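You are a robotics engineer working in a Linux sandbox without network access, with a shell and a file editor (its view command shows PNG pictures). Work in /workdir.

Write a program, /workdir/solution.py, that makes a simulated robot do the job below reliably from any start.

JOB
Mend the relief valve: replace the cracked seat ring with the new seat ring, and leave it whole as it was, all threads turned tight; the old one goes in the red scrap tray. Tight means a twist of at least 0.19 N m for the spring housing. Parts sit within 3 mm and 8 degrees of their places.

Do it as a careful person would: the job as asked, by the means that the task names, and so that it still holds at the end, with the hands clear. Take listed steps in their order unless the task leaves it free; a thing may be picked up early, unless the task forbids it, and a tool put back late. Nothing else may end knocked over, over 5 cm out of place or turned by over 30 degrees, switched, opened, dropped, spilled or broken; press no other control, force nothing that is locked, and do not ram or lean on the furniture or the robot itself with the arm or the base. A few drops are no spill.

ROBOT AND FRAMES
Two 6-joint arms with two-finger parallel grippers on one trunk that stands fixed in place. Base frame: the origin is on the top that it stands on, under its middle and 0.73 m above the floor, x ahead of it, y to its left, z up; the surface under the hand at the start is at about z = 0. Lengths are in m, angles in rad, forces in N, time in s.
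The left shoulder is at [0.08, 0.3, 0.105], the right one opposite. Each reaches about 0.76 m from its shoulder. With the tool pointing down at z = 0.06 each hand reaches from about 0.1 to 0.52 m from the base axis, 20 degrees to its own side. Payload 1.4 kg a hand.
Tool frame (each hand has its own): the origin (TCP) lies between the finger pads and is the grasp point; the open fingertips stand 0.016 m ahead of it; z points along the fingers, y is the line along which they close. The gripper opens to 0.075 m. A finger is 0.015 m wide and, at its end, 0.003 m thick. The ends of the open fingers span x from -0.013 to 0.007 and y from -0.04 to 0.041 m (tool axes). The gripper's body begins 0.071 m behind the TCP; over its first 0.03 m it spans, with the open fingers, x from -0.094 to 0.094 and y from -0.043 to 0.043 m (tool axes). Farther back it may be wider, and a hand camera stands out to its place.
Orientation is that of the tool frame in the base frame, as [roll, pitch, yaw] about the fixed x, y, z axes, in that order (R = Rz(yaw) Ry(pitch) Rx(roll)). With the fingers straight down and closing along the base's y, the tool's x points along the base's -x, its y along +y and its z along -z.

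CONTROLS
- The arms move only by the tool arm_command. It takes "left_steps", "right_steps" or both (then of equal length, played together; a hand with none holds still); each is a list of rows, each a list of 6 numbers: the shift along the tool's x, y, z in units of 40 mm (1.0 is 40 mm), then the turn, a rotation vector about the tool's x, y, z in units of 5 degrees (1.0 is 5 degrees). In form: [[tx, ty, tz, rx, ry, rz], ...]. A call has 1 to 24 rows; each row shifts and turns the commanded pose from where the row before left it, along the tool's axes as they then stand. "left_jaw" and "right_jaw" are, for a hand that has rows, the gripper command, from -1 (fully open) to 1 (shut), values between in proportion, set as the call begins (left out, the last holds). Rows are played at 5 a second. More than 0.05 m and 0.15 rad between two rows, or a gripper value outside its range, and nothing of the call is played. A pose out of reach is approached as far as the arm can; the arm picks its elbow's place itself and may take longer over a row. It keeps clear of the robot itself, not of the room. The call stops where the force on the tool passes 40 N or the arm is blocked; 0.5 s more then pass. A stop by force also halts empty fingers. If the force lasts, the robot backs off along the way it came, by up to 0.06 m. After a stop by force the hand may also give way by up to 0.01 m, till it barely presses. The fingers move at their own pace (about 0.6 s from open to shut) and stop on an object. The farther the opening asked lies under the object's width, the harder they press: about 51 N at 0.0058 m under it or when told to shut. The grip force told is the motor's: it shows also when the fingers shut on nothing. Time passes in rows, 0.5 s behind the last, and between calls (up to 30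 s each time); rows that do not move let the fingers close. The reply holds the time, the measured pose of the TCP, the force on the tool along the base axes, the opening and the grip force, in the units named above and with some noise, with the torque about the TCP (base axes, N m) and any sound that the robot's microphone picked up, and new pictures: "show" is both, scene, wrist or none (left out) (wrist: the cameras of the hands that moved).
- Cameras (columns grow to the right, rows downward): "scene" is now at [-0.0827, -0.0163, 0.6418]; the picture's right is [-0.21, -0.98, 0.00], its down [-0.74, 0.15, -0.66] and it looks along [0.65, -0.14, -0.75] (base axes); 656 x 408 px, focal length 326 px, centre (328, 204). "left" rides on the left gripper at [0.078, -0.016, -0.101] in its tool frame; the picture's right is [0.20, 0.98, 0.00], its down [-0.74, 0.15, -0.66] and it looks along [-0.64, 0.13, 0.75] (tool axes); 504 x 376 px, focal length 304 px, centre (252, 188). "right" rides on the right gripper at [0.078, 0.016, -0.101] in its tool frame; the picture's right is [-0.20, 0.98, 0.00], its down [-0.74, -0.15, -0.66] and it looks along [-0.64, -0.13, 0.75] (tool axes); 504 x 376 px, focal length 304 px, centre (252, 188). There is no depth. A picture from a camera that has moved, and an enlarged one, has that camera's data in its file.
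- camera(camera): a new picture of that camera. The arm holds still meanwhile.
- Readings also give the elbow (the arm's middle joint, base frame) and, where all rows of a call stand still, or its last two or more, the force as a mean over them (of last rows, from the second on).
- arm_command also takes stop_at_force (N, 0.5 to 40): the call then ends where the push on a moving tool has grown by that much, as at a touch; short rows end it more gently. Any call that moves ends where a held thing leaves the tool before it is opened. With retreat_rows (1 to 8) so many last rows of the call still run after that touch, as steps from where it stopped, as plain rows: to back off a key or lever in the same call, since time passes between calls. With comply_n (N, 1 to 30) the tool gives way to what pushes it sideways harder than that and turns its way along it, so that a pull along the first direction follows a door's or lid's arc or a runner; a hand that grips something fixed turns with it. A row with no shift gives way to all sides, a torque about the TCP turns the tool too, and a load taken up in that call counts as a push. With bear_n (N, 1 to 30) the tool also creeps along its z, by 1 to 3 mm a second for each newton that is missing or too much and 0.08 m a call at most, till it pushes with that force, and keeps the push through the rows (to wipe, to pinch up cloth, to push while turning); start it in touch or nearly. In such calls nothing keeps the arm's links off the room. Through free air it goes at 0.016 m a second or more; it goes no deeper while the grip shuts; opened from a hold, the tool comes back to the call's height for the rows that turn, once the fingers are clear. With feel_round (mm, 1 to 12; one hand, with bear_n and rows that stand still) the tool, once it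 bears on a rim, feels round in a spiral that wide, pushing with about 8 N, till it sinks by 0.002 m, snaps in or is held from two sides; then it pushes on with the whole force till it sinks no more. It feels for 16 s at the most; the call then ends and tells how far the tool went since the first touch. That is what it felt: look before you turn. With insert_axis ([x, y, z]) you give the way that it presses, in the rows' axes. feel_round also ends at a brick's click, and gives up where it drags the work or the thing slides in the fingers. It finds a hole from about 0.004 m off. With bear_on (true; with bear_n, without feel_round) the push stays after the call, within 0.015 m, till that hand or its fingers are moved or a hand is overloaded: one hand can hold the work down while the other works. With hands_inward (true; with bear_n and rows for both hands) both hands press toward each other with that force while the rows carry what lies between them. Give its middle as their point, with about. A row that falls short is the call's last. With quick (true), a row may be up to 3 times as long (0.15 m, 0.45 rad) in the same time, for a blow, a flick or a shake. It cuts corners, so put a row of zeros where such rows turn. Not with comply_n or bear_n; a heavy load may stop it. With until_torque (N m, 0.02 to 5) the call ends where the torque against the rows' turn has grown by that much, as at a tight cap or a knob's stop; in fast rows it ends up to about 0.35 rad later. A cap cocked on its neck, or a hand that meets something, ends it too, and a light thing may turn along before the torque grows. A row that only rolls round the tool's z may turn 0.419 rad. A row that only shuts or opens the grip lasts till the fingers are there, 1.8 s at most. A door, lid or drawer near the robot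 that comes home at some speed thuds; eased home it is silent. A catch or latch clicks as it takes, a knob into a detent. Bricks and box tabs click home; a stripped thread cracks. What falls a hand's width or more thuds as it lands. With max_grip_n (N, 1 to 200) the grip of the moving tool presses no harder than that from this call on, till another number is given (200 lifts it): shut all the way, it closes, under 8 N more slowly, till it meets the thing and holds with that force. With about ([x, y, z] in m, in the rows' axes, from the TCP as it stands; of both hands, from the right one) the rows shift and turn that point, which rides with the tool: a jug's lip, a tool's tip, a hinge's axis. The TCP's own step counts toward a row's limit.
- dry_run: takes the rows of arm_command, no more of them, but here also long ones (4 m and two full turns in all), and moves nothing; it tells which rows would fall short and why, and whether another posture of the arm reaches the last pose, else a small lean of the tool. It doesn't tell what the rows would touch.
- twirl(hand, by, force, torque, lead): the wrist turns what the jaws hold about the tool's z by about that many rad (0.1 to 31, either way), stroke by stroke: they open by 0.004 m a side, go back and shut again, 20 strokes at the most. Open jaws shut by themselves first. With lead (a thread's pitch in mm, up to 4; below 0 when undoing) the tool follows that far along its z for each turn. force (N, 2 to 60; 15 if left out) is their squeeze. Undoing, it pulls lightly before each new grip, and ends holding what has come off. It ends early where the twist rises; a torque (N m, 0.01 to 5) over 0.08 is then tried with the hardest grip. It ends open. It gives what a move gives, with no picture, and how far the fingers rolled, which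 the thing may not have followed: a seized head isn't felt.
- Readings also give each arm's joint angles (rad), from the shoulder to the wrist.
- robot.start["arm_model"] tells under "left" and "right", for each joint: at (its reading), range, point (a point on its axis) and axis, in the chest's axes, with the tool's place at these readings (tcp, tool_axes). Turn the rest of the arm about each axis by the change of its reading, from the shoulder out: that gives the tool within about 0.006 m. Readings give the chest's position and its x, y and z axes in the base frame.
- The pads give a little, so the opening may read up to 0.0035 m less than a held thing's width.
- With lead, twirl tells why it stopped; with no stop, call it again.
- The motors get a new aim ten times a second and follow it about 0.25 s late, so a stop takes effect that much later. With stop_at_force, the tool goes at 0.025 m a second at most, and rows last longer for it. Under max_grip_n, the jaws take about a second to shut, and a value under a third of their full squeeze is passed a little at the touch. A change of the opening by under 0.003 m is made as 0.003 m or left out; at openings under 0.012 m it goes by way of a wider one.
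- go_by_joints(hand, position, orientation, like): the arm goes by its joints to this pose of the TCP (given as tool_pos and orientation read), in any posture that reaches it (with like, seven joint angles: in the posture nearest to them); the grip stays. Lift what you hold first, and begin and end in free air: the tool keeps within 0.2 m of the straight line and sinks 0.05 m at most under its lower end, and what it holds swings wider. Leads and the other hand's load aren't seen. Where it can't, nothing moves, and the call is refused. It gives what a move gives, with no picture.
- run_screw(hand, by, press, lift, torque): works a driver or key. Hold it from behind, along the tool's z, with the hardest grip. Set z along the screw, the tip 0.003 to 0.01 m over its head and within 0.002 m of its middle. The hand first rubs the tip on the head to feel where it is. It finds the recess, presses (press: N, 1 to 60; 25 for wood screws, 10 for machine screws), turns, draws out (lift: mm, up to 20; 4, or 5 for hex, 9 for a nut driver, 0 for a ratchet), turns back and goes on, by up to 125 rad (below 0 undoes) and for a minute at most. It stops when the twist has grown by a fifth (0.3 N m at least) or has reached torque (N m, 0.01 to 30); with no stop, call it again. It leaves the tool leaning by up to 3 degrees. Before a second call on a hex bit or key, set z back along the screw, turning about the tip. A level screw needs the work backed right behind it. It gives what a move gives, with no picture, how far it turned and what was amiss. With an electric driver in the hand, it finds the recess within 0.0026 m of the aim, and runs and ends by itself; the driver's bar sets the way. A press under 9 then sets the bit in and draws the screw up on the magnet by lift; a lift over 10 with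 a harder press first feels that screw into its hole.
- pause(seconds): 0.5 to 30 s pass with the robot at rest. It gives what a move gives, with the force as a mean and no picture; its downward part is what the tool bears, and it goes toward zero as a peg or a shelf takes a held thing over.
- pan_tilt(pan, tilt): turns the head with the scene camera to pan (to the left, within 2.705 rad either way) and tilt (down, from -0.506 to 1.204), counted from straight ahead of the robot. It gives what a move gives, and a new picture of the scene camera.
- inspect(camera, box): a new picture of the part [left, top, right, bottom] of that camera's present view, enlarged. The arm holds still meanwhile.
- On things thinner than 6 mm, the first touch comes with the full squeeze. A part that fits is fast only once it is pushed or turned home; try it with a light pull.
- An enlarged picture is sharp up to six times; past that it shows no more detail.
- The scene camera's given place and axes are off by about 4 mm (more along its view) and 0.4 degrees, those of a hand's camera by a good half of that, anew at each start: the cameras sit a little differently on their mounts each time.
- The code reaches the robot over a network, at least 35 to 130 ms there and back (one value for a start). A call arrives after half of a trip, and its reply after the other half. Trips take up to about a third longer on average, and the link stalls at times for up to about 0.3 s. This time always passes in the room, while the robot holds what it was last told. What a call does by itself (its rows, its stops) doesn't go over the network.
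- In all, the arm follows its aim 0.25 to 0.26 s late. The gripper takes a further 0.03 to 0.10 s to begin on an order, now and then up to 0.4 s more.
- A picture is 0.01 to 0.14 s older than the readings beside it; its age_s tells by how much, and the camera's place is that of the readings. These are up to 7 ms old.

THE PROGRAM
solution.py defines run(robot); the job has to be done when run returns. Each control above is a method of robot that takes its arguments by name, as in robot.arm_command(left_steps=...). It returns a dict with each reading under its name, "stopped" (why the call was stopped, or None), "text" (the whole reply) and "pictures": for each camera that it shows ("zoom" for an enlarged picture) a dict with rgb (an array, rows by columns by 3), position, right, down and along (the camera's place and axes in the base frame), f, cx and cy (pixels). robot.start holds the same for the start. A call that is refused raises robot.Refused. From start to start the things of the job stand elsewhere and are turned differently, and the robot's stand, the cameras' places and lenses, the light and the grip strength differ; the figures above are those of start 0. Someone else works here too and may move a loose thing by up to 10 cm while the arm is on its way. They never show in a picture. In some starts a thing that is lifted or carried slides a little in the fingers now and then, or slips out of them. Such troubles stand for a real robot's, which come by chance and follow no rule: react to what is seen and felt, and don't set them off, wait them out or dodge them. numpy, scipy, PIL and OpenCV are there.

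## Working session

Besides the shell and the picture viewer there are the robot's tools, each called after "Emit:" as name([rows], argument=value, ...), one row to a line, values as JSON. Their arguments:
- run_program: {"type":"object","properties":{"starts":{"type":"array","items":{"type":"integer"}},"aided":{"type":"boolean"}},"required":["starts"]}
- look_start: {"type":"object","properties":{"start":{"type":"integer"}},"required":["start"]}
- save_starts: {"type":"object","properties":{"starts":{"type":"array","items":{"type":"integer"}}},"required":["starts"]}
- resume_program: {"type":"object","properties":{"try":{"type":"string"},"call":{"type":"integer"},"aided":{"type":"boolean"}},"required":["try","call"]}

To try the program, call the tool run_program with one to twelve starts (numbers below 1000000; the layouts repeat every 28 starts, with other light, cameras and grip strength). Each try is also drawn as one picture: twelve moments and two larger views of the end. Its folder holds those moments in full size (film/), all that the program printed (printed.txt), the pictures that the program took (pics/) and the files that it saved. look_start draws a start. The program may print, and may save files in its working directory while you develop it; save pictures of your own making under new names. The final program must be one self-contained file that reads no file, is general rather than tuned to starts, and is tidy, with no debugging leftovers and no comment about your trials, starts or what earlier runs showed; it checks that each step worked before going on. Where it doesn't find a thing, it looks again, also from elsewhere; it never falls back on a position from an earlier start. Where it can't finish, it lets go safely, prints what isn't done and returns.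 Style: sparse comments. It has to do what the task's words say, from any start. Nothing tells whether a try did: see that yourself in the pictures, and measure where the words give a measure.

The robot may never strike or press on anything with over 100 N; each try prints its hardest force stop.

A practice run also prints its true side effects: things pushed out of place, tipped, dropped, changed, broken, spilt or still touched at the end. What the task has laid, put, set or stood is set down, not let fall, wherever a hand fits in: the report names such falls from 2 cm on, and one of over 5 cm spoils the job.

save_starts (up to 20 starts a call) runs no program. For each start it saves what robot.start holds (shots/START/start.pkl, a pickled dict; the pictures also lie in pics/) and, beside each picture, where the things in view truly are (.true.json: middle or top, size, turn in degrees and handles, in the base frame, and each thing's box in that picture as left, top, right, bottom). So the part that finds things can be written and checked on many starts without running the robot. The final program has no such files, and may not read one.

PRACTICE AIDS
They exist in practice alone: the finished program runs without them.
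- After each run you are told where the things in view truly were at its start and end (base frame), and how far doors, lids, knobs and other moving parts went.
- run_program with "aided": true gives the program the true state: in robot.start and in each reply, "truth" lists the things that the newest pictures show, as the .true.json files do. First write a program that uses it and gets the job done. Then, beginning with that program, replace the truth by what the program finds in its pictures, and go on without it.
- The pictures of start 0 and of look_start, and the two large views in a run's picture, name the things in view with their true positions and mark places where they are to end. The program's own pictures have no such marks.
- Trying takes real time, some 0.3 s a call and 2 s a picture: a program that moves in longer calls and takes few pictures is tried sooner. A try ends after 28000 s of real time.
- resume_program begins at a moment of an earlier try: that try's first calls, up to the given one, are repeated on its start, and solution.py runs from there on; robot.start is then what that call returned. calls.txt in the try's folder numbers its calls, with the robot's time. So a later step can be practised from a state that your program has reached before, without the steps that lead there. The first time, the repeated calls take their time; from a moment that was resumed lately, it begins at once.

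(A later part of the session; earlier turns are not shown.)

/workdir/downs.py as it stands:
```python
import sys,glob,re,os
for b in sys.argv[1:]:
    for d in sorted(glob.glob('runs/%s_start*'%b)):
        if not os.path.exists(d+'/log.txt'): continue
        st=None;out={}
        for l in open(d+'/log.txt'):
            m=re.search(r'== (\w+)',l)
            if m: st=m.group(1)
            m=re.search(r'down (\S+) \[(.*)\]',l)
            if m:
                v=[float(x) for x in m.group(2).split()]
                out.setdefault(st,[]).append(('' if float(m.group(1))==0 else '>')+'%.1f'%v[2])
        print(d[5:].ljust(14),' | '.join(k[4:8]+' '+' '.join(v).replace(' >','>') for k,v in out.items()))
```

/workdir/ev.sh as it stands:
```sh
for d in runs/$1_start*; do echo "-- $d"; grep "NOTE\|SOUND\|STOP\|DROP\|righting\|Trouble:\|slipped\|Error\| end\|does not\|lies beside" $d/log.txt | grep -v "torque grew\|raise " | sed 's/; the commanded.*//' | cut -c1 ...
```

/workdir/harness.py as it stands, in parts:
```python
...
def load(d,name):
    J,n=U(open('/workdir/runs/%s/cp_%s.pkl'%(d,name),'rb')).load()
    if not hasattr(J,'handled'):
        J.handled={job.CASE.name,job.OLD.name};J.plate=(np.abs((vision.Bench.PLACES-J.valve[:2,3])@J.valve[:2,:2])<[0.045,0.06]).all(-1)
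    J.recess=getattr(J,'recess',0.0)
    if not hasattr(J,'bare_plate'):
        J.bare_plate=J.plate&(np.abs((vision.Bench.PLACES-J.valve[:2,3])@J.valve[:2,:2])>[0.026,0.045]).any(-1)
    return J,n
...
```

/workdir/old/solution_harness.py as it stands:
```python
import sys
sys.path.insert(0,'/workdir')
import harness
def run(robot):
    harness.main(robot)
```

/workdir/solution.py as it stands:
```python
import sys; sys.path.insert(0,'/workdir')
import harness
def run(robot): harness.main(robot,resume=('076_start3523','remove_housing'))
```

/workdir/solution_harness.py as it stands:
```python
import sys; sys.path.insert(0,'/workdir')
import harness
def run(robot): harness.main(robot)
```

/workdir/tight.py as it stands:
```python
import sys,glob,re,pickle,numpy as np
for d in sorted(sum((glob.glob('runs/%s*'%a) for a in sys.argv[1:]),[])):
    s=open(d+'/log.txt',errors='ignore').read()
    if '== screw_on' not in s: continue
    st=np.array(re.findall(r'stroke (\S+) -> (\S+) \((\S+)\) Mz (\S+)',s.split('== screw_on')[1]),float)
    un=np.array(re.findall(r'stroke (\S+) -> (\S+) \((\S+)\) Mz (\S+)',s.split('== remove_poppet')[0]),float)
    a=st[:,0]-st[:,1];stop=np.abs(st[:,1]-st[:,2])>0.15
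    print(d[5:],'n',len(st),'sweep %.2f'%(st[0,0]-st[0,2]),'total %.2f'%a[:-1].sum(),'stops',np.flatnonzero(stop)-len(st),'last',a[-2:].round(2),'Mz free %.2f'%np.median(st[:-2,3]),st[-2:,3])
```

Emit:
resume_program(try="076_start3523", call=96)

```text
start 3523: the program ran to its end; ended at 643 s after 274 calls; force stops 0; side effects: none; picture: runs/077_start3523/film.png
truly, at the start (base frame, m): new seat ring middle [0.27, -0.077, 0.006], turned 69.0 degrees; spring housing middle [0.33, -0.02, 0.097], turned -90.0 degrees; scrap top [0.282, -0.246, 0.004], turned 106.0 degrees; small parts board middle [0.34, 0.2, 0.015], turned -90.0 degrees; red scrap tray middle [0.282, -0.246, 0.018], turned 106.0 degrees; hex key set middle [0.54, 0.4, 0.014], turned -80.0 degrees; spring clamp middle [0.369, 0.5, 0.012], turned -20.0 degrees; ear defenders middle [0.42, -0.51, 0.041], turned -78.0 degrees; relief valve leaflet middle [0.59, -0.105, 0.133], turned -95.0 degrees
truly, at the end (base frame, m): spring housing middle [0.33, -0.02, 0.097], turned -91.0 degrees; cracked seat ring middle [0.284, -0.246, 0.01], turned -125.0 degrees; scrap top [0.282, -0.246, 0.004], turned 106.0 degrees; small parts board middle [0.34, 0.2, 0.015], turned -90.0 degrees; red scrap tray middle [0.282, -0.246, 0.018], turned 106.0 degrees; ear defenders middle [0.42, -0.51, 0.041], turned -78.0 degrees; spring clamp middle [0.369, 0.5, 0.012], turned -20.0 degrees; hex key set middle [0.54, 0.4, 0.014], turned -80.0 degrees; relief valve leaflet middle [0.59, -0.105, 0.133], turned -95.0 degrees
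```

```bash
cd /workdir; grep -n "> 60\|> 50" vision.py; sh ev.sh 077; head -32 runs/077_start3523/log.txt | cut -c1-130
```

```text
346:        green = (np.abs(2 * g - r - b - 0.35) < 0.16) & (np.abs(r - b) < 0.35) & (rgb[..., 1] > 60)
-- runs/077_start3523
[114 248] the poppet and spring slipped out of the fingers
[370 643] end
[96 0] == remove_poppet
[97 229] choose [ 0.33 -0.02  0.07] swing 0.00 lean 0.60 merit 3.0
[100 234]   fit001 see_seated.s sup 0.92 [ 2.5  3.2  0.3  2.1 -3.1  7.4]
[100 234]   fit002 see_seated sup 0.93 [ 0.1 -0.1 -0.1 -3.6 -4.  -0. ]
[100 234] seated [ 0.14 -0.1  -0.1  -3.55 -4.04 -0.02] True
[101 234]   fit003 sight_boss.s sup 0.93 [-0.1  0.1  0.2  0.2 -0.  -0.4]
[103 236]   fit004 sight_boss.s sup 0.91 [-0.   1.3 -0.5  1.9 -0.5  0.9]
[108 242]   fit005 sight_boss.s sup 0.91 [-0.7 -0.9  0.4 -1.5 -0.9 -1.8]
[109 242]   fit006 see_held sup 0.85 [-0.1  0.3  0.3  0.3 -4.6  0. ]
[109 242] held [-0.2  -0.3   8.19] axis [-0.56 -0.01 -0.83] op 27.0
[111 244]   fit007 see_held sup 0.83 [ 0.1  0.2 -0.2 -4.6 -7.2  0. ]
[111 244] held [-0.24 -0.25  7.97] axis [-0.55 -0.01 -0.83] op 27.0
[111 244] lift risen 10.7 slid [-0.04  0.05 -0.22 -1.94 -9.54  0.71] op 27.0
[114 248]   fit008 see_held sup 0.51 [  0.1   0.3  -4.2 -18.8 -20.5   0.2]
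[114 248]   fit009 see_held sup 0.53 [  2.5  -3.9   3.6 -83.1 -69.1   0.3]
[114 248] held [ 2.26  0.05 10.87] axis [-0.53 -0.01 -0.85] op 24.8
[114 248] the poppet and spring slipped out of the fingers
[121 258] choose [ 0.33 -0.02  0.07] swing 0.00 lean 0.60 merit 3.0
[124 263]   fit010 see_seated.s sup 0.94 [-1.2 -1.7  0.  -1.2  0.7 -4.2]
[124 263]   fit011 see_seated sup 0.88 [ 0.4 -1.  -0.2 -8.   0.5 -0.1]
[124 263] seated [ 0.43 -0.98 -0.17 -8.03  0.54 -0.13] True
[125 263]   fit012 sight_boss.s sup 0.92 [ 0.  -0.   0.   0.7  0.  -0.1]
[127 264]   fit013 sight_boss.s sup 0.90 [-0.3  0.3 -0.3  0.4  0.  -0. ]
[133 271]   fit014 sight_boss.s sup 0.91 [ 0.5  0.5  0.3 -0.  -0.5  1.3]
[134 271]   fit015 see_held sup 0.90 [-0.4 -0.9  0.2 -1.6 -7.   0. ]
[134 271] held [-0.22 -0.07  8.68] axis [-0.56 -0.   -0.83] op 27.0
[136 273]   fit016 see_held sup 0.86 [-0.3 -0.4 -0.1 -2.5 -3.4 -0. ]
[136 273] held [-0.37 -0.01  8.7 ] axis [-0.55 -0.   -0.83] op 27.0
[136 273] lift risen 12.0 slid [-0.15  0.06  0.02 -2.21 -5.46 -1.02] op 27.0
[138 275]   fit017 see_held sup 0.84 [-0.2 -0.5 -0.3 -4.2 -3.2 -0. ]
[138 275] held [-0.44 -0.01  8.72] axis [-0.55 -0.   -0.84] op 27.0
[140 280] == scrap_old_ring
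```

```bash
cd /workdir; for r in 065_start3024 055_start226 057_start265 059_start255; do echo == $r; n=$(grep -n "slipped out" runs/$r/log.txt | head -1 | cut -d: -f1); sed -n "$((n-6)),$((n+5))p" runs/$r/log.txt | cut -c1-140; c=$(grep "slipped out" runs/$r/log.txt | head -1 | sed 's/\[\([0-9]*\).*/\1/'); python - <<E
import pickle,numpy as np,sys
np.set_printoptions(precision=3,suppress=True,linewidth=170)
M=pickle.load(open('runs/$r/mot.pkl','rb'))
for m in M:
    if $c-4<=m['n']<=$c+6: print('   ',m['n'],m['h'],m['pose'][:3,3],'op %.1f'%(m['op']*1e3),m['grip'],m['F'])
E
done
```

```text
== 065_start3024
[87 206] choose [0.18 0.02 0.  ] swing 0.00 lean 0.44 merit 3.0
[87 206] choose [ 0.16 -0.05  0.  ] swing 0.00 lean 0.44 merit 3.0
[87 206] choose [ 0.15 -0.01  0.  ] swing 0.20 lean 0.44 merit 3.0
[87 206] choose [ 0.41 -0.14  0.  ] swing 0.00 lean 0.44 merit 3.0
[87 206] choose [0.16 0.06 0.  ] swing 0.00 lean 0.44 merit 3.0
[89 208]   STOP arm_command stopped in row 1 (right hand): the held thing left the tool; the commanded pose is now the measured one
[90 210] the spring housing slipped out of the fingers
[99 218]   fit017 find sup 0.16 [-0.6  4.4 -0.1  0.   0.   0. ]
[100 218]   fit018 find sup 0.13 [3.2 9.2 0.1 0.  0.  0. ]
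[101 218]   fit019 find sup 0.13 [-3.6 10.8 -0.9  0.   0.   0. ]
[102 218]   fit020 find sup 0.09 [-2.1  5.4 -0.2  0.   0.   0. ]
[103 218]   fit021 find sup 0.91 [  8.2  20.7  11.  -79.2 -98.3 491.2]
    86 right [ 0.332 -0.026  0.226] op 44.7 31.0 [-4.8, -3.9, -8.6]
    88 right [ 0.331 -0.025  0.245] op 45.5 0.1 [-4.2, -4.3, -6.1]
    89 right [ 0.329 -0.024  0.244] op 9.2 0.1 [-2.0, -1.9, -2.8]
    90 right [ 0.329 -0.024  0.245] op 0.0 34.4 [-1.6, -0.8, -2.4]
    91 right [ 0.329 -0.023  0.245] op 0.0 34.8 [-3.5, -3.6, -4.4]
    92 right [ 0.329 -0.023  0.245] op 75.0 0.1 [0.4, -0.2, -0.7]
    93 right [ 0.357 -0.347  0.166] op 75.0 0.1 [1.0, -0.1, -0.7]
    95 left [0.357 0.324 0.166] op 75.0 0.1 [5.6, 1.8, 3.9]
== 055_start226
[79 198]   fit011 see_held sup 0.90 [ 0.2  0.2  1.1 10.1  2.   0. ]
[79 198] held [31.75  0.63 70.33] axis [-0.43 -0.   -0.9 ] op 44.8
[81 199]   fit012 see_held sup 0.89 [ 0.8 -0.1 -0.1 -0.   0.5  0. ]
[81 199] held [31.8   0.71 70.29] axis [-0.43 -0.   -0.9 ] op 44.8
[81 199] lift risen 12.7 slid [ 0.05  0.09 -0.04 -1.11  1.14 -0.18] op 44.8
[82 201]   STOP arm_command stopped in row 2 (right hand): the held thing left the tool; the commanded pose is now the measured one
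[83 203] the spring housing slipped out of the fingers
[88 210]   fit013 may_be_on_valve sup 0.98 [-3.8  0.2  4.8 -1.3  2.5 -0. ]
[88 210]   fit014 may_be_on_valve sup 0.99 [-4.8  0.2 -5.1 -1.9 -8.8 -0. ]
[91 214]   fit015 reach_housing.s sup 0.54 [-1.3  0.2  0.1 -0.8  1.2  1.9]
[97 221]   fit016 see_held sup 0.87 [ 0.1 -0.9 -5.7  3.9 -3.5 -0. ]
[97 221] held [34.58  0.07 76.47] axis [-0.43  0.   -0.9 ] op 44.8
    80 right [ 0.339 -0.023  0.147] op 44.8 29.7 [-4.0, -2.7, -6.0]
    82 right [ 0.343 -0.017  0.168] op 14.8 0.1 [0.8, 0.5, -0.6]
    83 right [ 0.343 -0.018  0.168] op 0.0 0.0 [0.0, -0.3, 1.3]
    84 right [ 0.343 -0.018  0.168] op 0.0 0.0 [-0.8, 0.6, 0.2]
    85 right [ 0.343 -0.018  0.168] op 74.8 0.1 [0.8, -0.2, -0.5]
    86 right [ 0.356 -0.349  0.165] op 74.8 0.1 [0.4, 0.0, -0.7]
    87 left [0.357 0.329 0.165] op 75.0 0.0 [4.3, 1.0, 2.7]
    89 right [ 0.356 -0.348  0.179] op 74.8 0.0 [-3.4, 0.6, -2.5]
== 057_start265
[230 350]   fit059 see_held sup 0.76 [-0.7  0.7 -0.1 -0.4  5.5 -0. ]
[230 350] held [30.56  0.21 72.97] axis [-0.43 -0.   -0.9 ] op 44.5
[232 352]   fit060 see_held sup 0.76 [-1.3 -0.4  0.4  2.8  0.1 -0. ]
[232 352] held [30.4  0.2 72.9] axis [-0.43 -0.   -0.9 ] op 44.5
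[232 352] lift risen 12.9 slid [-0.16 -0.01 -0.06  1.11 -3.73  0.74] op 44.5
[233 354]   STOP arm_command stopped in row 5 (right hand): the held thing left the tool; the commanded pose is now the measured one
[234 356] the spring housing slipped out of the fingers
[242 364]   fit061 find sup 0.16 [-2.9 10.9 -0.1  0.   0.   0. ]
[243 364]   fit062 find sup 0.09 [ 8.2 -1.2  0.1  0.   0.   0. ]
[244 364]   fit063 find sup 0.18 [ 3.3 11.8 -0.8  0.   0.   0. ]
[245 364]   fit064 find sup 0.09 [-3.6  5.3 -0.6  0.   0.   0. ]
[246 364]   fit065 find sup 0.94 [  6.4  17.3   4.2  21.3  29.8 562.8]
    231 right [ 0.186 -0.043  0.093] op 44.5 31.9 [0.4, 0.5, -5.8]
    233 right [ 0.187 -0.037  0.2  ] op 2.9 0.1 [0.2, 0.9, 0.7]
    234 right [ 0.187 -0.037  0.2  ] op 0.0 42.6 [0.0, -1.2, -0.7]
    235 right [ 0.187 -0.037  0.2  ] op 0.0 42.1 [-0.3, -0.5, -0.8]
    236 right [ 0.187 -0.037  0.2  ] op 74.5 0.1 [-0.5, -0.8, -0.8]
    237 right [ 0.355 -0.342  0.167] op 74.5 0.0 [2.3, 1.1, 4.0]
    238 left [0.36  0.327 0.168] op 49.9 0.0 [-3.4, 0.3, -2.5]
    240 right [ 0.356 -0.342  0.167] op 74.5 0.1 [-0.8, -1.1, 0.4]
== 059_start255
[96 207] choose [0.15 0.   0.  ] swing 0.20 lean 0.45 merit 3.0
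[96 207] choose [0.43 0.09 0.  ] swing 0.20 lean 0.45 merit 3.0
[96 207] choose [ 0.17 -0.04  0.  ] swing 0.00 lean 0.45 merit 3.0
[96 207] choose [ 0.21 -0.07  0.  ] swing 0.00 lean 0.45 merit 3.0
[98 210]   STOP arm_command stopped in row 6 (left hand): the held thing left the tool; the commanded pose is now the measured one
[98 210]   SOUND heard: thud
[99 212] the spring housing slipped out of the fingers
[108 221]   fit014 find sup 0.16 [-4.   6.4 -0.6  0.   0.   0. ]
[109 221]   fit015 find sup 0.03 [2.6 1.1 0.2 0.  0.  0. ]
[110 221]   fit016 find sup 0.04 [-2.2  4.2  0.1  0.   0.   0. ]
[111 221]   fit017 find sup 0.06 [ 1.6 -8.8 -0.2  0.   0.   0. ]
[112 221]   fit018 find sup 0.85 [-22.5  -0.5   0.2  13.4  -2.9 409.4]
    95 left [0.337 0.188 0.226] op 44.6 33.2 [-0.7, 1.3, -6.3]
    97 left [0.339 0.187 0.241] op 44.6 33.5 [-3.2, 2.7, -8.3]
    98 left [0.404 0.057 0.255] op 28.8 0.1 [2.1, -0.5, 2.9]
    99 left [0.404 0.057 0.255] op 0.0 16.8 [0.7, 1.0, -0.8]
    100 left [0.404 0.058 0.255] op 0.0 16.5 [-0.3, 0.3, -0.5]
    101 left [0.404 0.058 0.255] op 74.5 0.0 [0.5, -0.1, 0.5]
    102 left [0.311 0.462 0.167] op 74.5 0.0 [1.8, 1.0, 2.3]
    104 right [ 0.358 -0.301  0.166] op 74.9 0.1 [5.7, -0.3, 4.4]
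```

```bash
cd /workdir; cp solution_harness.py solution.py
```

```text
(no output)
```

Emit:
run_program(starts=[4004,4005,4006,4007,4008,4009,4010,4011,4012,4013,4014,4015])

```text
start 4004: the program ran to its end; ended at 612 s after 341 calls; force stops 0; side effects: none; picture: runs/078_start4004/film.png
truly, at the start (base frame, m): spring housing middle [0.33, -0.02, 0.097], turned -90.0 degrees; scrap top [0.259, -0.209, 0.004], turned -99.0 degrees; small parts board middle [0.34, 0.2, 0.015], turned -90.0 degrees; red scrap tray middle [0.259, -0.209, 0.018], turned -99.0 degrees; hex key set middle [0.54, 0.4, 0.014], turned -80.0 degrees; spring clamp middle [0.369, 0.5, 0.012], turned -20.0 degrees; ear defenders middle [0.42, -0.51, 0.041], turned -78.0 degrees; relief valve leaflet middle [0.572, -0.092, 0.133], turned -87.0 degrees; air silencer middle [0.35, 0.705, 0.044], turned -90.0 degrees; wheel valve middle [0.261, 0.713, 0.045], turned -98.0 degrees
truly, at the end (base frame, m): spring housing middle [0.33, -0.02, 0.097], turned -91.0 degrees; cracked seat ring middle [0.261, -0.209, 0.01], turned -112.0 degrees; scrap top [0.259, -0.209, 0.004], turned -99.0 degrees; small parts board middle [0.34, 0.2, 0.015], turned -90.0 degrees; ear defenders middle [0.42, -0.51, 0.041], turned -78.0 degrees; red scrap tray middle [0.259, -0.209, 0.018], turned -99.0 degrees; spring clamp middle [0.369, 0.5, 0.012], turned -20.0 degrees; hex key set middle [0.54, 0.4, 0.014], turned -80.0 degrees; relief valve leaflet middle [0.572, -0.092, 0.133], turned -87.0 degrees

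start 4005: the program ran to its end; ended at 576 s after 360 calls; force stops 0; side effects: none; picture: runs/078_start4005/film.png
truly, at the start (base frame, m): new seat ring middle [0.235, 0.106, 0.006], turned 126.0 degrees; spring housing middle [0.33, 0.18, 0.097], turned -90.0 degrees; scrap top [0.329, -0.14, 0.004], turned -97.0 degrees; ear defenders middle [0.42, -0.31, 0.041], turned -78.0 degrees; small parts board middle [0.34, 0.4, 0.015], turned -90.0 degrees; red scrap tray middle [0.329, -0.14, 0.018], turned -97.0 degrees; relief valve leaflet middle [0.56, 0.105, 0.133], turned -101.0 degrees; hex key set middle [0.54, 0.6, 0.014], turned -80.0 degrees; spring clamp middle [0.369, 0.7, 0.012], turned -20.0 degrees
truly, at the end (base frame, m): spring housing middle [0.33, 0.18, 0.097], turned -87.0 degrees; cracked seat ring middle [0.332, -0.143, 0.01], turned -130.0 degrees; scrap top [0.327, -0.146, 0.004], turned -96.0 degrees; ear defenders middle [0.42, -0.31, 0.041], turned -78.0 degrees; small parts board middle [0.34, 0.4, 0.015], turned -90.0 degrees; red scrap tray middle [0.327, -0.146, 0.018], turned -96.0 degrees; spring clamp middle [0.369, 0.7, 0.012], turned -20.0 degrees; hex key set middle [0.54, 0.6, 0.014], turned -80.0 degrees; relief valve leaflet middle [0.56, 0.105, 0.133], turned -101.0 degrees

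start 4006: the program ran to its end; ended at 678 s after 394 calls; force stops 0; side effects: none; picture: runs/078_start4006/film.png
truly, at the start (base frame, m): new seat ring middle [0.237, -0.038, 0.006], turned -57.0 degrees; spring housing middle [0.33, -0.02, 0.097], turned -90.0 degrees; scrap top [0.356, -0.222, 0.004], turned -104.0 degrees; red scrap tray middle [0.356, -0.222, 0.018], turned -104.0 degrees; small parts board middle [0.34, 0.2, 0.015], turned -90.0 degrees; hex key set middle [0.54, 0.4, 0.014], turned -80.0 degrees; spring clamp middle [0.369, 0.5, 0.012], turned -20.0 degrees; ear defenders middle [0.42, -0.51, 0.041], turned -78.0 degrees; relief valve leaflet middle [0.592, -0.131, 0.133], turned -91.0 degrees; air silencer middle [0.35, 0.705, 0.044], turned -90.0 degrees; wheel valve middle [0.261, 0.713, 0.045], turned -98.0 degrees
truly, at the end (base frame, m): spring housing middle [0.33, -0.02, 0.097], turned -90.0 degrees; cracked seat ring middle [0.36, -0.225, 0.01], turned -120.0 degrees; scrap top [0.356, -0.222, 0.004], turned -104.0 degrees; red scrap tray middle [0.356, -0.222, 0.018], turned -104.0 degrees; small parts board middle [0.34, 0.2, 0.015], turned -90.0 degrees; ear defenders middle [0.42, -0.51, 0.041], turned -78.0 degrees; spring clamp middle [0.369, 0.5, 0.012], turned -20.0 degrees; hex key set middle [0.54, 0.4, 0.014], turned -80.0 degrees; relief valve leaflet middle [0.592, -0.131, 0.133], turned -91.0 degrees

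start 4007: the program ran to its end; ended at 604 s after 343 calls; force stops 0; side effects: none; picture: runs/078_start4007/film.png
truly, at the start (base frame, m): new seat ring middle [0.262, 0.027, 0.006], turned 68.0 degrees; spring housing middle [0.33, 0.18, 0.097], turned -90.0 degrees; scrap top [0.372, -0.132, 0.004], turned -67.0 degrees; ear defenders middle [0.42, -0.31, 0.041], turned -78.0 degrees; small parts board middle [0.34, 0.4, 0.015], turned -90.0 degrees; red scrap tray middle [0.372, -0.132, 0.018], turned -67.0 degrees; relief valve leaflet middle [0.604, 0.085, 0.133], turned -85.0 degrees; hex key set middle [0.54, 0.6, 0.014], turned -80.0 degrees; spring clamp middle [0.369, 0.7, 0.012], turned -20.0 degrees
truly, at the end (base frame, m): valve poppet middle [0.33, 0.18, 0.101], turned -90.0 degrees; spring plate middle [0.33, 0.179, 0.086], turned -90.0 degrees; spring housing middle [0.33, 0.18, 0.097], turned -90.0 degrees; cracked seat ring middle [0.374, -0.134, 0.01], turned -121.0 degrees; scrap top [0.372, -0.134, 0.004], turned -67.0 degrees; ear defenders middle [0.42, -0.31, 0.041], turned -78.0 degrees; small parts board middle [0.34, 0.4, 0.015], turned -90.0 degrees; red scrap tray middle [0.372, -0.134, 0.018], turned -67.0 degrees; spring clamp middle [0.369, 0.7, 0.012], turned -20.0 degrees; hex key set middle [0.54, 0.6, 0.014], turned -80.0 degrees

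start 4008: the program ran to its end; ended at 602 s after 326 calls; force stops 0; side effects: none; picture: runs/078_start4008/film.png
truly, at the start (base frame, m): new seat ring middle [0.229, 0.007, 0.006], turned -173.0 degrees; spring housing middle [0.33, -0.02, 0.097], turned -90.0 degrees; scrap top [0.288, -0.186, 0.004], turned 7.0 degrees; small parts board middle [0.34, 0.2, 0.015], turned -90.0 degrees; red scrap tray middle [0.288, -0.186, 0.018], turned 7.0 degrees; hex key set middle [0.54, 0.4, 0.014], turned -80.0 degrees; spring clamp middle [0.369, 0.5, 0.012], turned -20.0 degrees; ear defenders middle [0.42, -0.51, 0.041], turned -78.0 degrees; relief valve leaflet middle [0.612, -0.145, 0.133], turned -94.0 degrees; air silencer middle [0.35, 0.705, 0.044], turned -90.0 degrees
truly, at the end (base frame, m): spring housing middle [0.33, -0.02, 0.097], turned -90.0 degrees; cracked seat ring middle [0.293, -0.187, 0.01], turned -111.0 degrees; scrap top [0.288, -0.186, 0.004], turned 7.0 degrees; small parts board middle [0.34, 0.2, 0.015], turned -90.0 degrees; ear defenders middle [0.42, -0.51, 0.041], turned -78.0 degrees; red scrap tray middle [0.288, -0.186, 0.018], turned 7.0 degrees; spring clamp middle [0.369, 0.5, 0.012], turned -20.0 degrees; hex key set middle [0.54, 0.4, 0.014], turned -80.0 degrees; relief valve leaflet middle [0.612, -0.145, 0.133], turned -94.0 degrees

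start 4009: the program ran to its end; ended at 638 s after 381 calls; force stops 0; side effects: none; picture: runs/078_start4009/film.png
truly, at the start (base frame, m): new seat ring middle [0.251, -0.111, 0.006], turned 75.0 degrees; spring housing middle [0.33, -0.02, 0.097], turned -90.0 degrees; scrap top [0.317, -0.221, 0.004], turned -87.0 degrees; small parts board middle [0.34, 0.2, 0.015], turned -90.0 degrees; red scrap tray middle [0.317, -0.221, 0.018], turned -87.0 degrees; hex key set middle [0.54, 0.4, 0.014], turned -80.0 degrees; spring clamp middle [0.369, 0.5, 0.012], turned -20.0 degrees; ear defenders middle [0.42, -0.51, 0.041], turned -78.0 degrees; relief valve leaflet middle [0.549, 0.003, 0.133], turned -89.0 degrees; air silencer middle [0.35, 0.705, 0.044], turned -90.0 degrees
truly, at the end (base frame, m): spring housing middle [0.33, -0.02, 0.097], turned -90.0 degrees; cracked seat ring middle [0.316, -0.221, 0.01], turned -118.0 degrees; scrap top [0.317, -0.221, 0.004], turned -87.0 degrees; small parts board middle [0.34, 0.2, 0.015], turned -90.0 degrees; red scrap tray middle [0.317, -0.221, 0.018], turned -87.0 degrees; ear defenders middle [0.42, -0.51, 0.041], turned -78.0 degrees; spring clamp middle [0.369, 0.5, 0.012], turned -20.0 degrees; hex key set middle [0.54, 0.4, 0.014], turned -80.0 degrees; relief valve leaflet middle [0.549, 0.003, 0.133], turned -89.0 degrees

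start 4010: the program ran to its end; ended at 599 s after 371 calls; force stops 0; side effects: none; picture: runs/078_start4010/film.png
truly, at the start (base frame, m): new seat ring middle [0.227, 0.238, 0.006], turned -133.0 degrees; spring housing middle [0.33, 0.18, 0.097], turned -90.0 degrees; scrap top [0.343, -0.117, 0.004], turned -64.0 degrees; ear defenders middle [0.42, -0.31, 0.041], turned -78.0 degrees; small parts board middle [0.34, 0.4, 0.015], turned -90.0 degrees; red scrap tray middle [0.343, -0.117, 0.018], turned -64.0 degrees; relief valve leaflet middle [0.592, 0.071, 0.133], turned -99.0 degrees; hex key set middle [0.54, 0.6, 0.014], turned -80.0 degrees; spring clamp middle [0.369, 0.7, 0.012], turned -20.0 degrees
truly, at the end (base frame, m): valve poppet middle [0.33, 0.181, 0.101], turned -90.0 degrees; spring plate middle [0.33, 0.181, 0.086], turned -90.0 degrees; spring housing middle [0.33, 0.18, 0.097], turned -91.0 degrees; cracked seat ring middle [0.344, -0.115, 0.01], turned -125.0 degrees; scrap top [0.343, -0.117, 0.004], turned -64.0 degrees; ear defenders middle [0.42, -0.31, 0.041], turned -78.0 degrees; small parts board middle [0.34, 0.4, 0.015], turned -90.0 degrees; red scrap tray middle [0.343, -0.117, 0.018], turned -64.0 degrees; spring clamp middle [0.369, 0.7, 0.012], turned -20.0 degrees; hex key set middle [0.54, 0.6, 0.014], turned -80.0 degrees

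start 4011: the program ran to its end; ended at 598 s after 368 calls; force stops 0; side effects: none; picture: runs/078_start4011/film.png
truly, at the start (base frame, m): new seat ring middle [0.325, -0.016, 0.006], turned 150.0 degrees; spring housing middle [0.33, 0.18, 0.097], turned -90.0 degrees; scrap top [0.283, -0.127, 0.004], turned -95.0 degrees; ear defenders middle [0.42, -0.31, 0.041], turned -78.0 degrees; small parts board middle [0.34, 0.4, 0.015], turned -90.0 degrees; red scrap tray middle [0.283, -0.127, 0.018], turned -95.0 degrees; relief valve leaflet middle [0.581, 0.047, 0.133], turned -80.0 degrees; hex key set middle [0.54, 0.6, 0.014], turned -80.0 degrees; spring clamp middle [0.369, 0.7, 0.012], turned -20.0 degrees
truly, at the end (base frame, m): spring housing middle [0.33, 0.18, 0.097], turned -91.0 degrees; cracked seat ring middle [0.283, -0.125, 0.01], turned -129.0 degrees; scrap top [0.283, -0.127, 0.004], turned -95.0 degrees; ear defenders middle [0.42, -0.31, 0.041], turned -78.0 degrees; small parts board middle [0.34, 0.4, 0.015], turned -90.0 degrees; red scrap tray middle [0.283, -0.127, 0.018], turned -95.0 degrees; spring clamp middle [0.369, 0.7, 0.012], turned -20.0 degrees; hex key set middle [0.54, 0.6, 0.014], turned -80.0 degrees; relief valve leaflet middle [0.581, 0.047, 0.133], turned -80.0 degrees

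start 4012: the program ran to its end; ended at 594 s after 328 calls; force stops 0; side effects: none; picture: runs/078_start4012/film.png
truly, at the start (base frame, m): new seat ring middle [0.424, 0.066, 0.006], turned 86.0 degrees; spring housing middle [0.33, -0.02, 0.097], turned -90.0 degrees; scrap top [0.373, -0.186, 0.004], turned 0.0 degrees; small parts board middle [0.34, 0.2, 0.015], turned -90.0 degrees; red scrap tray middle [0.373, -0.186, 0.018], turned 0.0 degrees; hex key set middle [0.54, 0.4, 0.014], turned -80.0 degrees; spring clamp middle [0.369, 0.5, 0.012], turned -20.0 degrees; ear defenders middle [0.42, -0.51, 0.041], turned -78.0 degrees; relief valve leaflet middle [0.573, 0.107, 0.133], turned -90.0 degrees; air silencer middle [0.35, 0.705, 0.044], turned -90.0 degrees
truly, at the end (base frame, m): spring housing middle [0.33, -0.02, 0.097], turned -91.0 degrees; cracked seat ring middle [0.372, -0.183, 0.01], turned -116.0 degrees; scrap top [0.373, -0.186, 0.004], turned 0.0 degrees; small parts board middle [0.34, 0.2, 0.015], turned -90.0 degrees; ear defenders middle [0.42, -0.51, 0.041], turned -78.0 degrees; red scrap tray middle [0.373, -0.186, 0.018], turned 0.0 degrees; spring clamp middle [0.369, 0.5, 0.012], turned -20.0 degrees; hex key set middle [0.54, 0.4, 0.014], turned -80.0 degrees; relief valve leaflet middle [0.573, 0.107, 0.133], turned -90.0 degrees

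start 4013: the program ran to its end; ended at 584 s after 329 calls; force stops 0; side effects: none; picture: runs/078_start4013/film.png
truly, at the start (base frame, m): new seat ring middle [0.447, 0.033, 0.006], turned 123.0 degrees; spring housing middle [0.33, -0.02, 0.097], turned -90.0 degrees; scrap top [0.244, -0.226, 0.004], turned -127.0 degrees; small parts board middle [0.34, 0.2, 0.015], turned -90.0 degrees; red scrap tray middle [0.244, -0.226, 0.018], turned -127.0 degrees; hex key set middle [0.54, 0.4, 0.014], turned -80.0 degrees; spring clamp middle [0.369, 0.5, 0.012], turned -20.0 degrees; ear defenders middle [0.42, -0.51, 0.041], turned -78.0 degrees; relief valve leaflet middle [0.591, -0.034, 0.133], turned -86.0 degrees
truly, at the end (base frame, m): spring housing middle [0.33, -0.02, 0.097], turned -91.0 degrees; cracked seat ring middle [0.246, -0.227, 0.01], turned -115.0 degrees; scrap top [0.244, -0.226, 0.004], turned -127.0 degrees; small parts board middle [0.34, 0.2, 0.015], turned -90.0 degrees; ear defenders middle [0.42, -0.51, 0.041], turned -78.0 degrees; red scrap tray middle [0.244, -0.226, 0.018], turned -127.0 degrees; spring clamp middle [0.369, 0.5, 0.012], turned -20.0 degrees; hex key set middle [0.54, 0.4, 0.014], turned -80.0 degrees; relief valve leaflet middle [0.591, -0.034, 0.133], turned -86.0 degrees

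start 4014: the program ran to its end; ended at 575 s after 319 calls; force stops 0; side effects: none; picture: runs/078_start4014/film.png
truly, at the start (base frame, m): new seat ring middle [0.408, 0.024, 0.006], turned -24.0 degrees; spring housing middle [0.33, -0.02, 0.097], turned -90.0 degrees; scrap top [0.168, -0.104, 0.004], turned -52.0 degrees; small parts board middle [0.34, 0.2, 0.015], turned -90.0 degrees; hex key set middle [0.54, 0.4, 0.014], turned -80.0 degrees; spring clamp middle [0.369, 0.5, 0.012], turned -20.0 degrees; ear defenders middle [0.42, -0.51, 0.041], turned -78.0 degrees; relief valve leaflet middle [0.59, 0.076, 0.133], turned -93.0 degrees; red scrap tray middle [0.168, -0.104, 0.018], turned -52.0 degrees; air silencer middle [0.35, 0.705, 0.044], turned -90.0 degrees; wheel valve middle [0.261, 0.713, 0.045], turned -98.0 degrees
truly, at the end (base frame, m): spring housing middle [0.33, -0.02, 0.097], turned -90.0 degrees; cracked seat ring middle [0.171, -0.104, 0.01], turned -74.0 degrees; scrap top [0.168, -0.104, 0.004], turned -52.0 degrees; small parts board middle [0.34, 0.2, 0.015], turned -90.0 degrees; ear defenders middle [0.42, -0.51, 0.041], turned -78.0 degrees; spring clamp middle [0.369, 0.5, 0.012], turned -20.0 degrees; hex key set middle [0.54, 0.4, 0.014], turned -80.0 degrees; relief valve leaflet middle [0.59, 0.076, 0.133], turned -93.0 degrees; red scrap tray middle [0.168, -0.104, 0.018], turned -52.0 degrees

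start 4015: the program ran to its end; ended at 611 s after 330 calls; force stops 0; side effects: none; picture: runs/078_start4015/film.png
truly, at the start (base frame, m): new seat ring middle [0.412, -0.104, 0.006], turned -84.0 degrees; spring housing middle [0.33, -0.02, 0.097], turned -90.0 degrees; scrap top [0.161, 0.004, 0.004], turned -60.0 degrees; small parts board middle [0.34, 0.2, 0.015], turned -90.0 degrees; hex key set middle [0.54, 0.4, 0.014], turned -80.0 degrees; spring clamp middle [0.369, 0.5, 0.012], turned -20.0 degrees; ear defenders middle [0.42, -0.51, 0.041], turned -78.0 degrees; relief valve leaflet middle [0.593, -0.146, 0.133], turned -93.0 degrees; red scrap tray middle [0.161, 0.004, 0.018], turned -60.0 degrees; air silencer middle [0.35, 0.705, 0.044], turned -90.0 degrees
truly, at the end (base frame, m): spring housing middle [0.33, -0.02, 0.097], turned -91.0 degrees; cracked seat ring middle [0.164, 0.004, 0.01], turned -65.0 degrees; scrap top [0.161, 0.004, 0.004], turned -60.0 degrees; small parts board middle [0.34, 0.2, 0.015], turned -90.0 degrees; ear defenders middle [0.42, -0.51, 0.041], turned -78.0 degrees; spring clamp middle [0.369, 0.5, 0.012], turned -20.0 degrees; hex key set middle [0.54, 0.4, 0.014], turned -80.0 degrees; relief valve leaflet middle [0.593, -0.146, 0.133], turned -93.0 degrees; red scrap tray middle [0.161, 0.004, 0.018], turned -60.0 degrees
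```

```bash
cd /workdir; sh ev.sh 078 | grep -v "^--\| end$"; python downs.py 078; python gap2.py 078; python tight.py 078 | tail -14; grep -h "merit" runs/078_*/log.txt | awk '$NF<1.0' | cut -c1-100 | head -20; grep "final foot\|in tray" runs/078_*/log.txt | sed 's/.*start//; s/.log.txt:[^]]*]//' | paste - - | tr '\n' ';'
```

```text
078_start4004  new_ -0.4 | popp 0.2 | hous -4.5 -4.0 -1.8
078_start4005  new_ -0.5 | popp 0.2 | hous -5.4 -4.3 -1.8
078_start4006  new_ -0.2 | popp 0.2 | hous -4.1 -3.8 -1.7
078_start4007  new_ -0.4 | popp 0.0 | hous -6.8 -5.7 -1.6
078_start4008  new_ -0.3 | popp 0.7 | hous -3.8 -3.5 -1.6
078_start4009  new_ -0.5 | popp 0.4 | hous -4.5 -4.1 -1.6
078_start4010  new_ -0.5 | popp 0.4 | hous -6.8 -5.6 -1.7
078_start4011  new_ -0.5 | popp 0.3 | hous -5.7 -5.4 -1.7
078_start4012  new_ -0.5 | popp 0.2 | hous -4.3 -5.8 -1.4
078_start4013  new_ 3.3>-0.0 | popp 0.4 | hous -4.6 -5.4 -1.8
078_start4014  new_ -0.6 | popp 0.6 | hous -5.8 -3.0 -1.7
078_start4015  new_ -0.7 | popp 0.6 | hous -5.5 -6.6 -1.8
078_start4004  main right gap 52 ('neck', 'f', 286)   post axis 95 ('w4', 20) 
078_start4005  main left  gap 52 ('f', 'neck', 295)   post axis 140 ('w4', 25) 
078_start4006  main right gap 48 ('neck', 'f', 299)   post axis 73 ('f', 246) 
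078_start4007  main left  gap 55 ('f', 'cam', 278)   post axis 143 ('w4', 23) 
078_start4008  main right gap 54 ('neck', 'f', 271)   post axis 87 ('c-', 226) 
078_start4009  main right gap 52 ('neck', 'f', 305)   post axis 99 ('f', 247) 
078_start4010  main left  gap 53 ('f', 'neck', 304)   post axis 146 ('c-', 21) 
078_start4011  main left  gap 48 ('c+', 'c+', 151)   post axis 112 ('f', 107) 
078_start4012  main right gap 59 ('neck', 'f', 262)   post axis 92 ('w4', 17) 
078_start4013  main right gap 51 ('cam', 'f', 274)   post axis 103 ('w4', 17) 
078_start4014  main right gap 51 ('neck', 'f', 260)   post axis 95 ('w4', 17) 
078_start4015  main right gap 52 ('neck', 'f', 266)   post axis 96 ('w4', 17) 
078_start4004 n 11 sweep 2.80 total 25.50 stops [-2 -1] last [0.32 0.01] Mz free 0.06 [0.06 0.02]
078_start4005 n 10 sweep 3.20 total 25.34 stops [-3 -2 -1] last [0.12 0.08] Mz free 0.08 [0.14 0.  ]
078_start4006 n 18 sweep 2.75 total 27.42 stops [-9 -7 -5 -3 -2 -1] last [0. 0.] Mz free 0.10 [-0.02  0.03]
078_start4007 n 10 sweep 3.20 total 25.42 stops [-3 -2 -1] last [0.17 0.15] Mz free 0.09 [ 0.05 -0.01]
078_start4008 n 11 sweep 2.95 total 25.58 stops [-3 -2 -1] last [0.29 0.29] Mz free 0.05 [ 0.01 -0.02]
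078_start4009 n 14 sweep 2.65 total 25.72 stops [-5 -3 -2 -1] last [0.01 0.01] Mz free 0.06 [-0.01 -0.01]
078_start4010 n 10 sweep 3.20 total 25.36 stops [-3 -2 -1] last [0.17 0.14] Mz free 0.06 [0.12 0.  ]
078_start4011 n 10 sweep 3.20 total 25.41 stops [-3 -2 -1] last [0.15 0.15] Mz free 0.08 [-0.02 -0.03]
078_start4012 n 13 sweep 3.00 total 25.96 stops [-5 -3 -2 -1] last [0.36 0.38] Mz free 0.07 [0.02 0.03]
078_start4013 n 11 sweep 2.85 total 25.54 stops [-3 -2 -1] last [0.32 0.03] Mz free 0.08 [ 0.13 -0.03]
078_start4014 n 12 sweep 2.80 total 25.59 stops [-3 -2 -1] last [0.31 0.01] Mz free 0.09 [0.03 0.  ]
078_start4015 n 13 sweep 2.90 total 25.56 stops [-5 -3 -2 -1] last [0.01 0.01] Mz free 0.06 [-0.01  0.03]
[161 297] choose [ 0.4  -0.01  0.  ] swing -1.00 lean 0.30 merit -0.6
[82 206] choose [0.09 0.09 0.  ] swing 0.20 lean 0.44 merit 0.7
[144 270] choose [0.42 0.07 0.  ] swing 0.60 lean 0.30 merit 0.0
[148 282] choose [0.46 0.03 0.  ] swing 0.60 lean 0.60 merit -0.4
[152 279] choose [0.41 0.02 0.  ] swing -1.00 lean 0.30 merit 0.6
4004 in tray True	4004 final foot 49.2;4005 in tray True	4005 final foot 50.2;4006 in tray True	4006 final foot 49.3;4007 in tray True	4007 final foot 49.3;4008 in tray True	4008 final foot 49.8;4009 in tray True	4009 final foot 49.1;4010 in tray True	4010 final foot 49.6;4011 in tray True	4011 final foot 49.2;4012 in tray True	4012 final foot 50.5;4013 in tray True	4013 final foot 49.3;4014 in tray True	4014 final foot 49.2;4015 in tray True	4015 final foot 49.4;
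```

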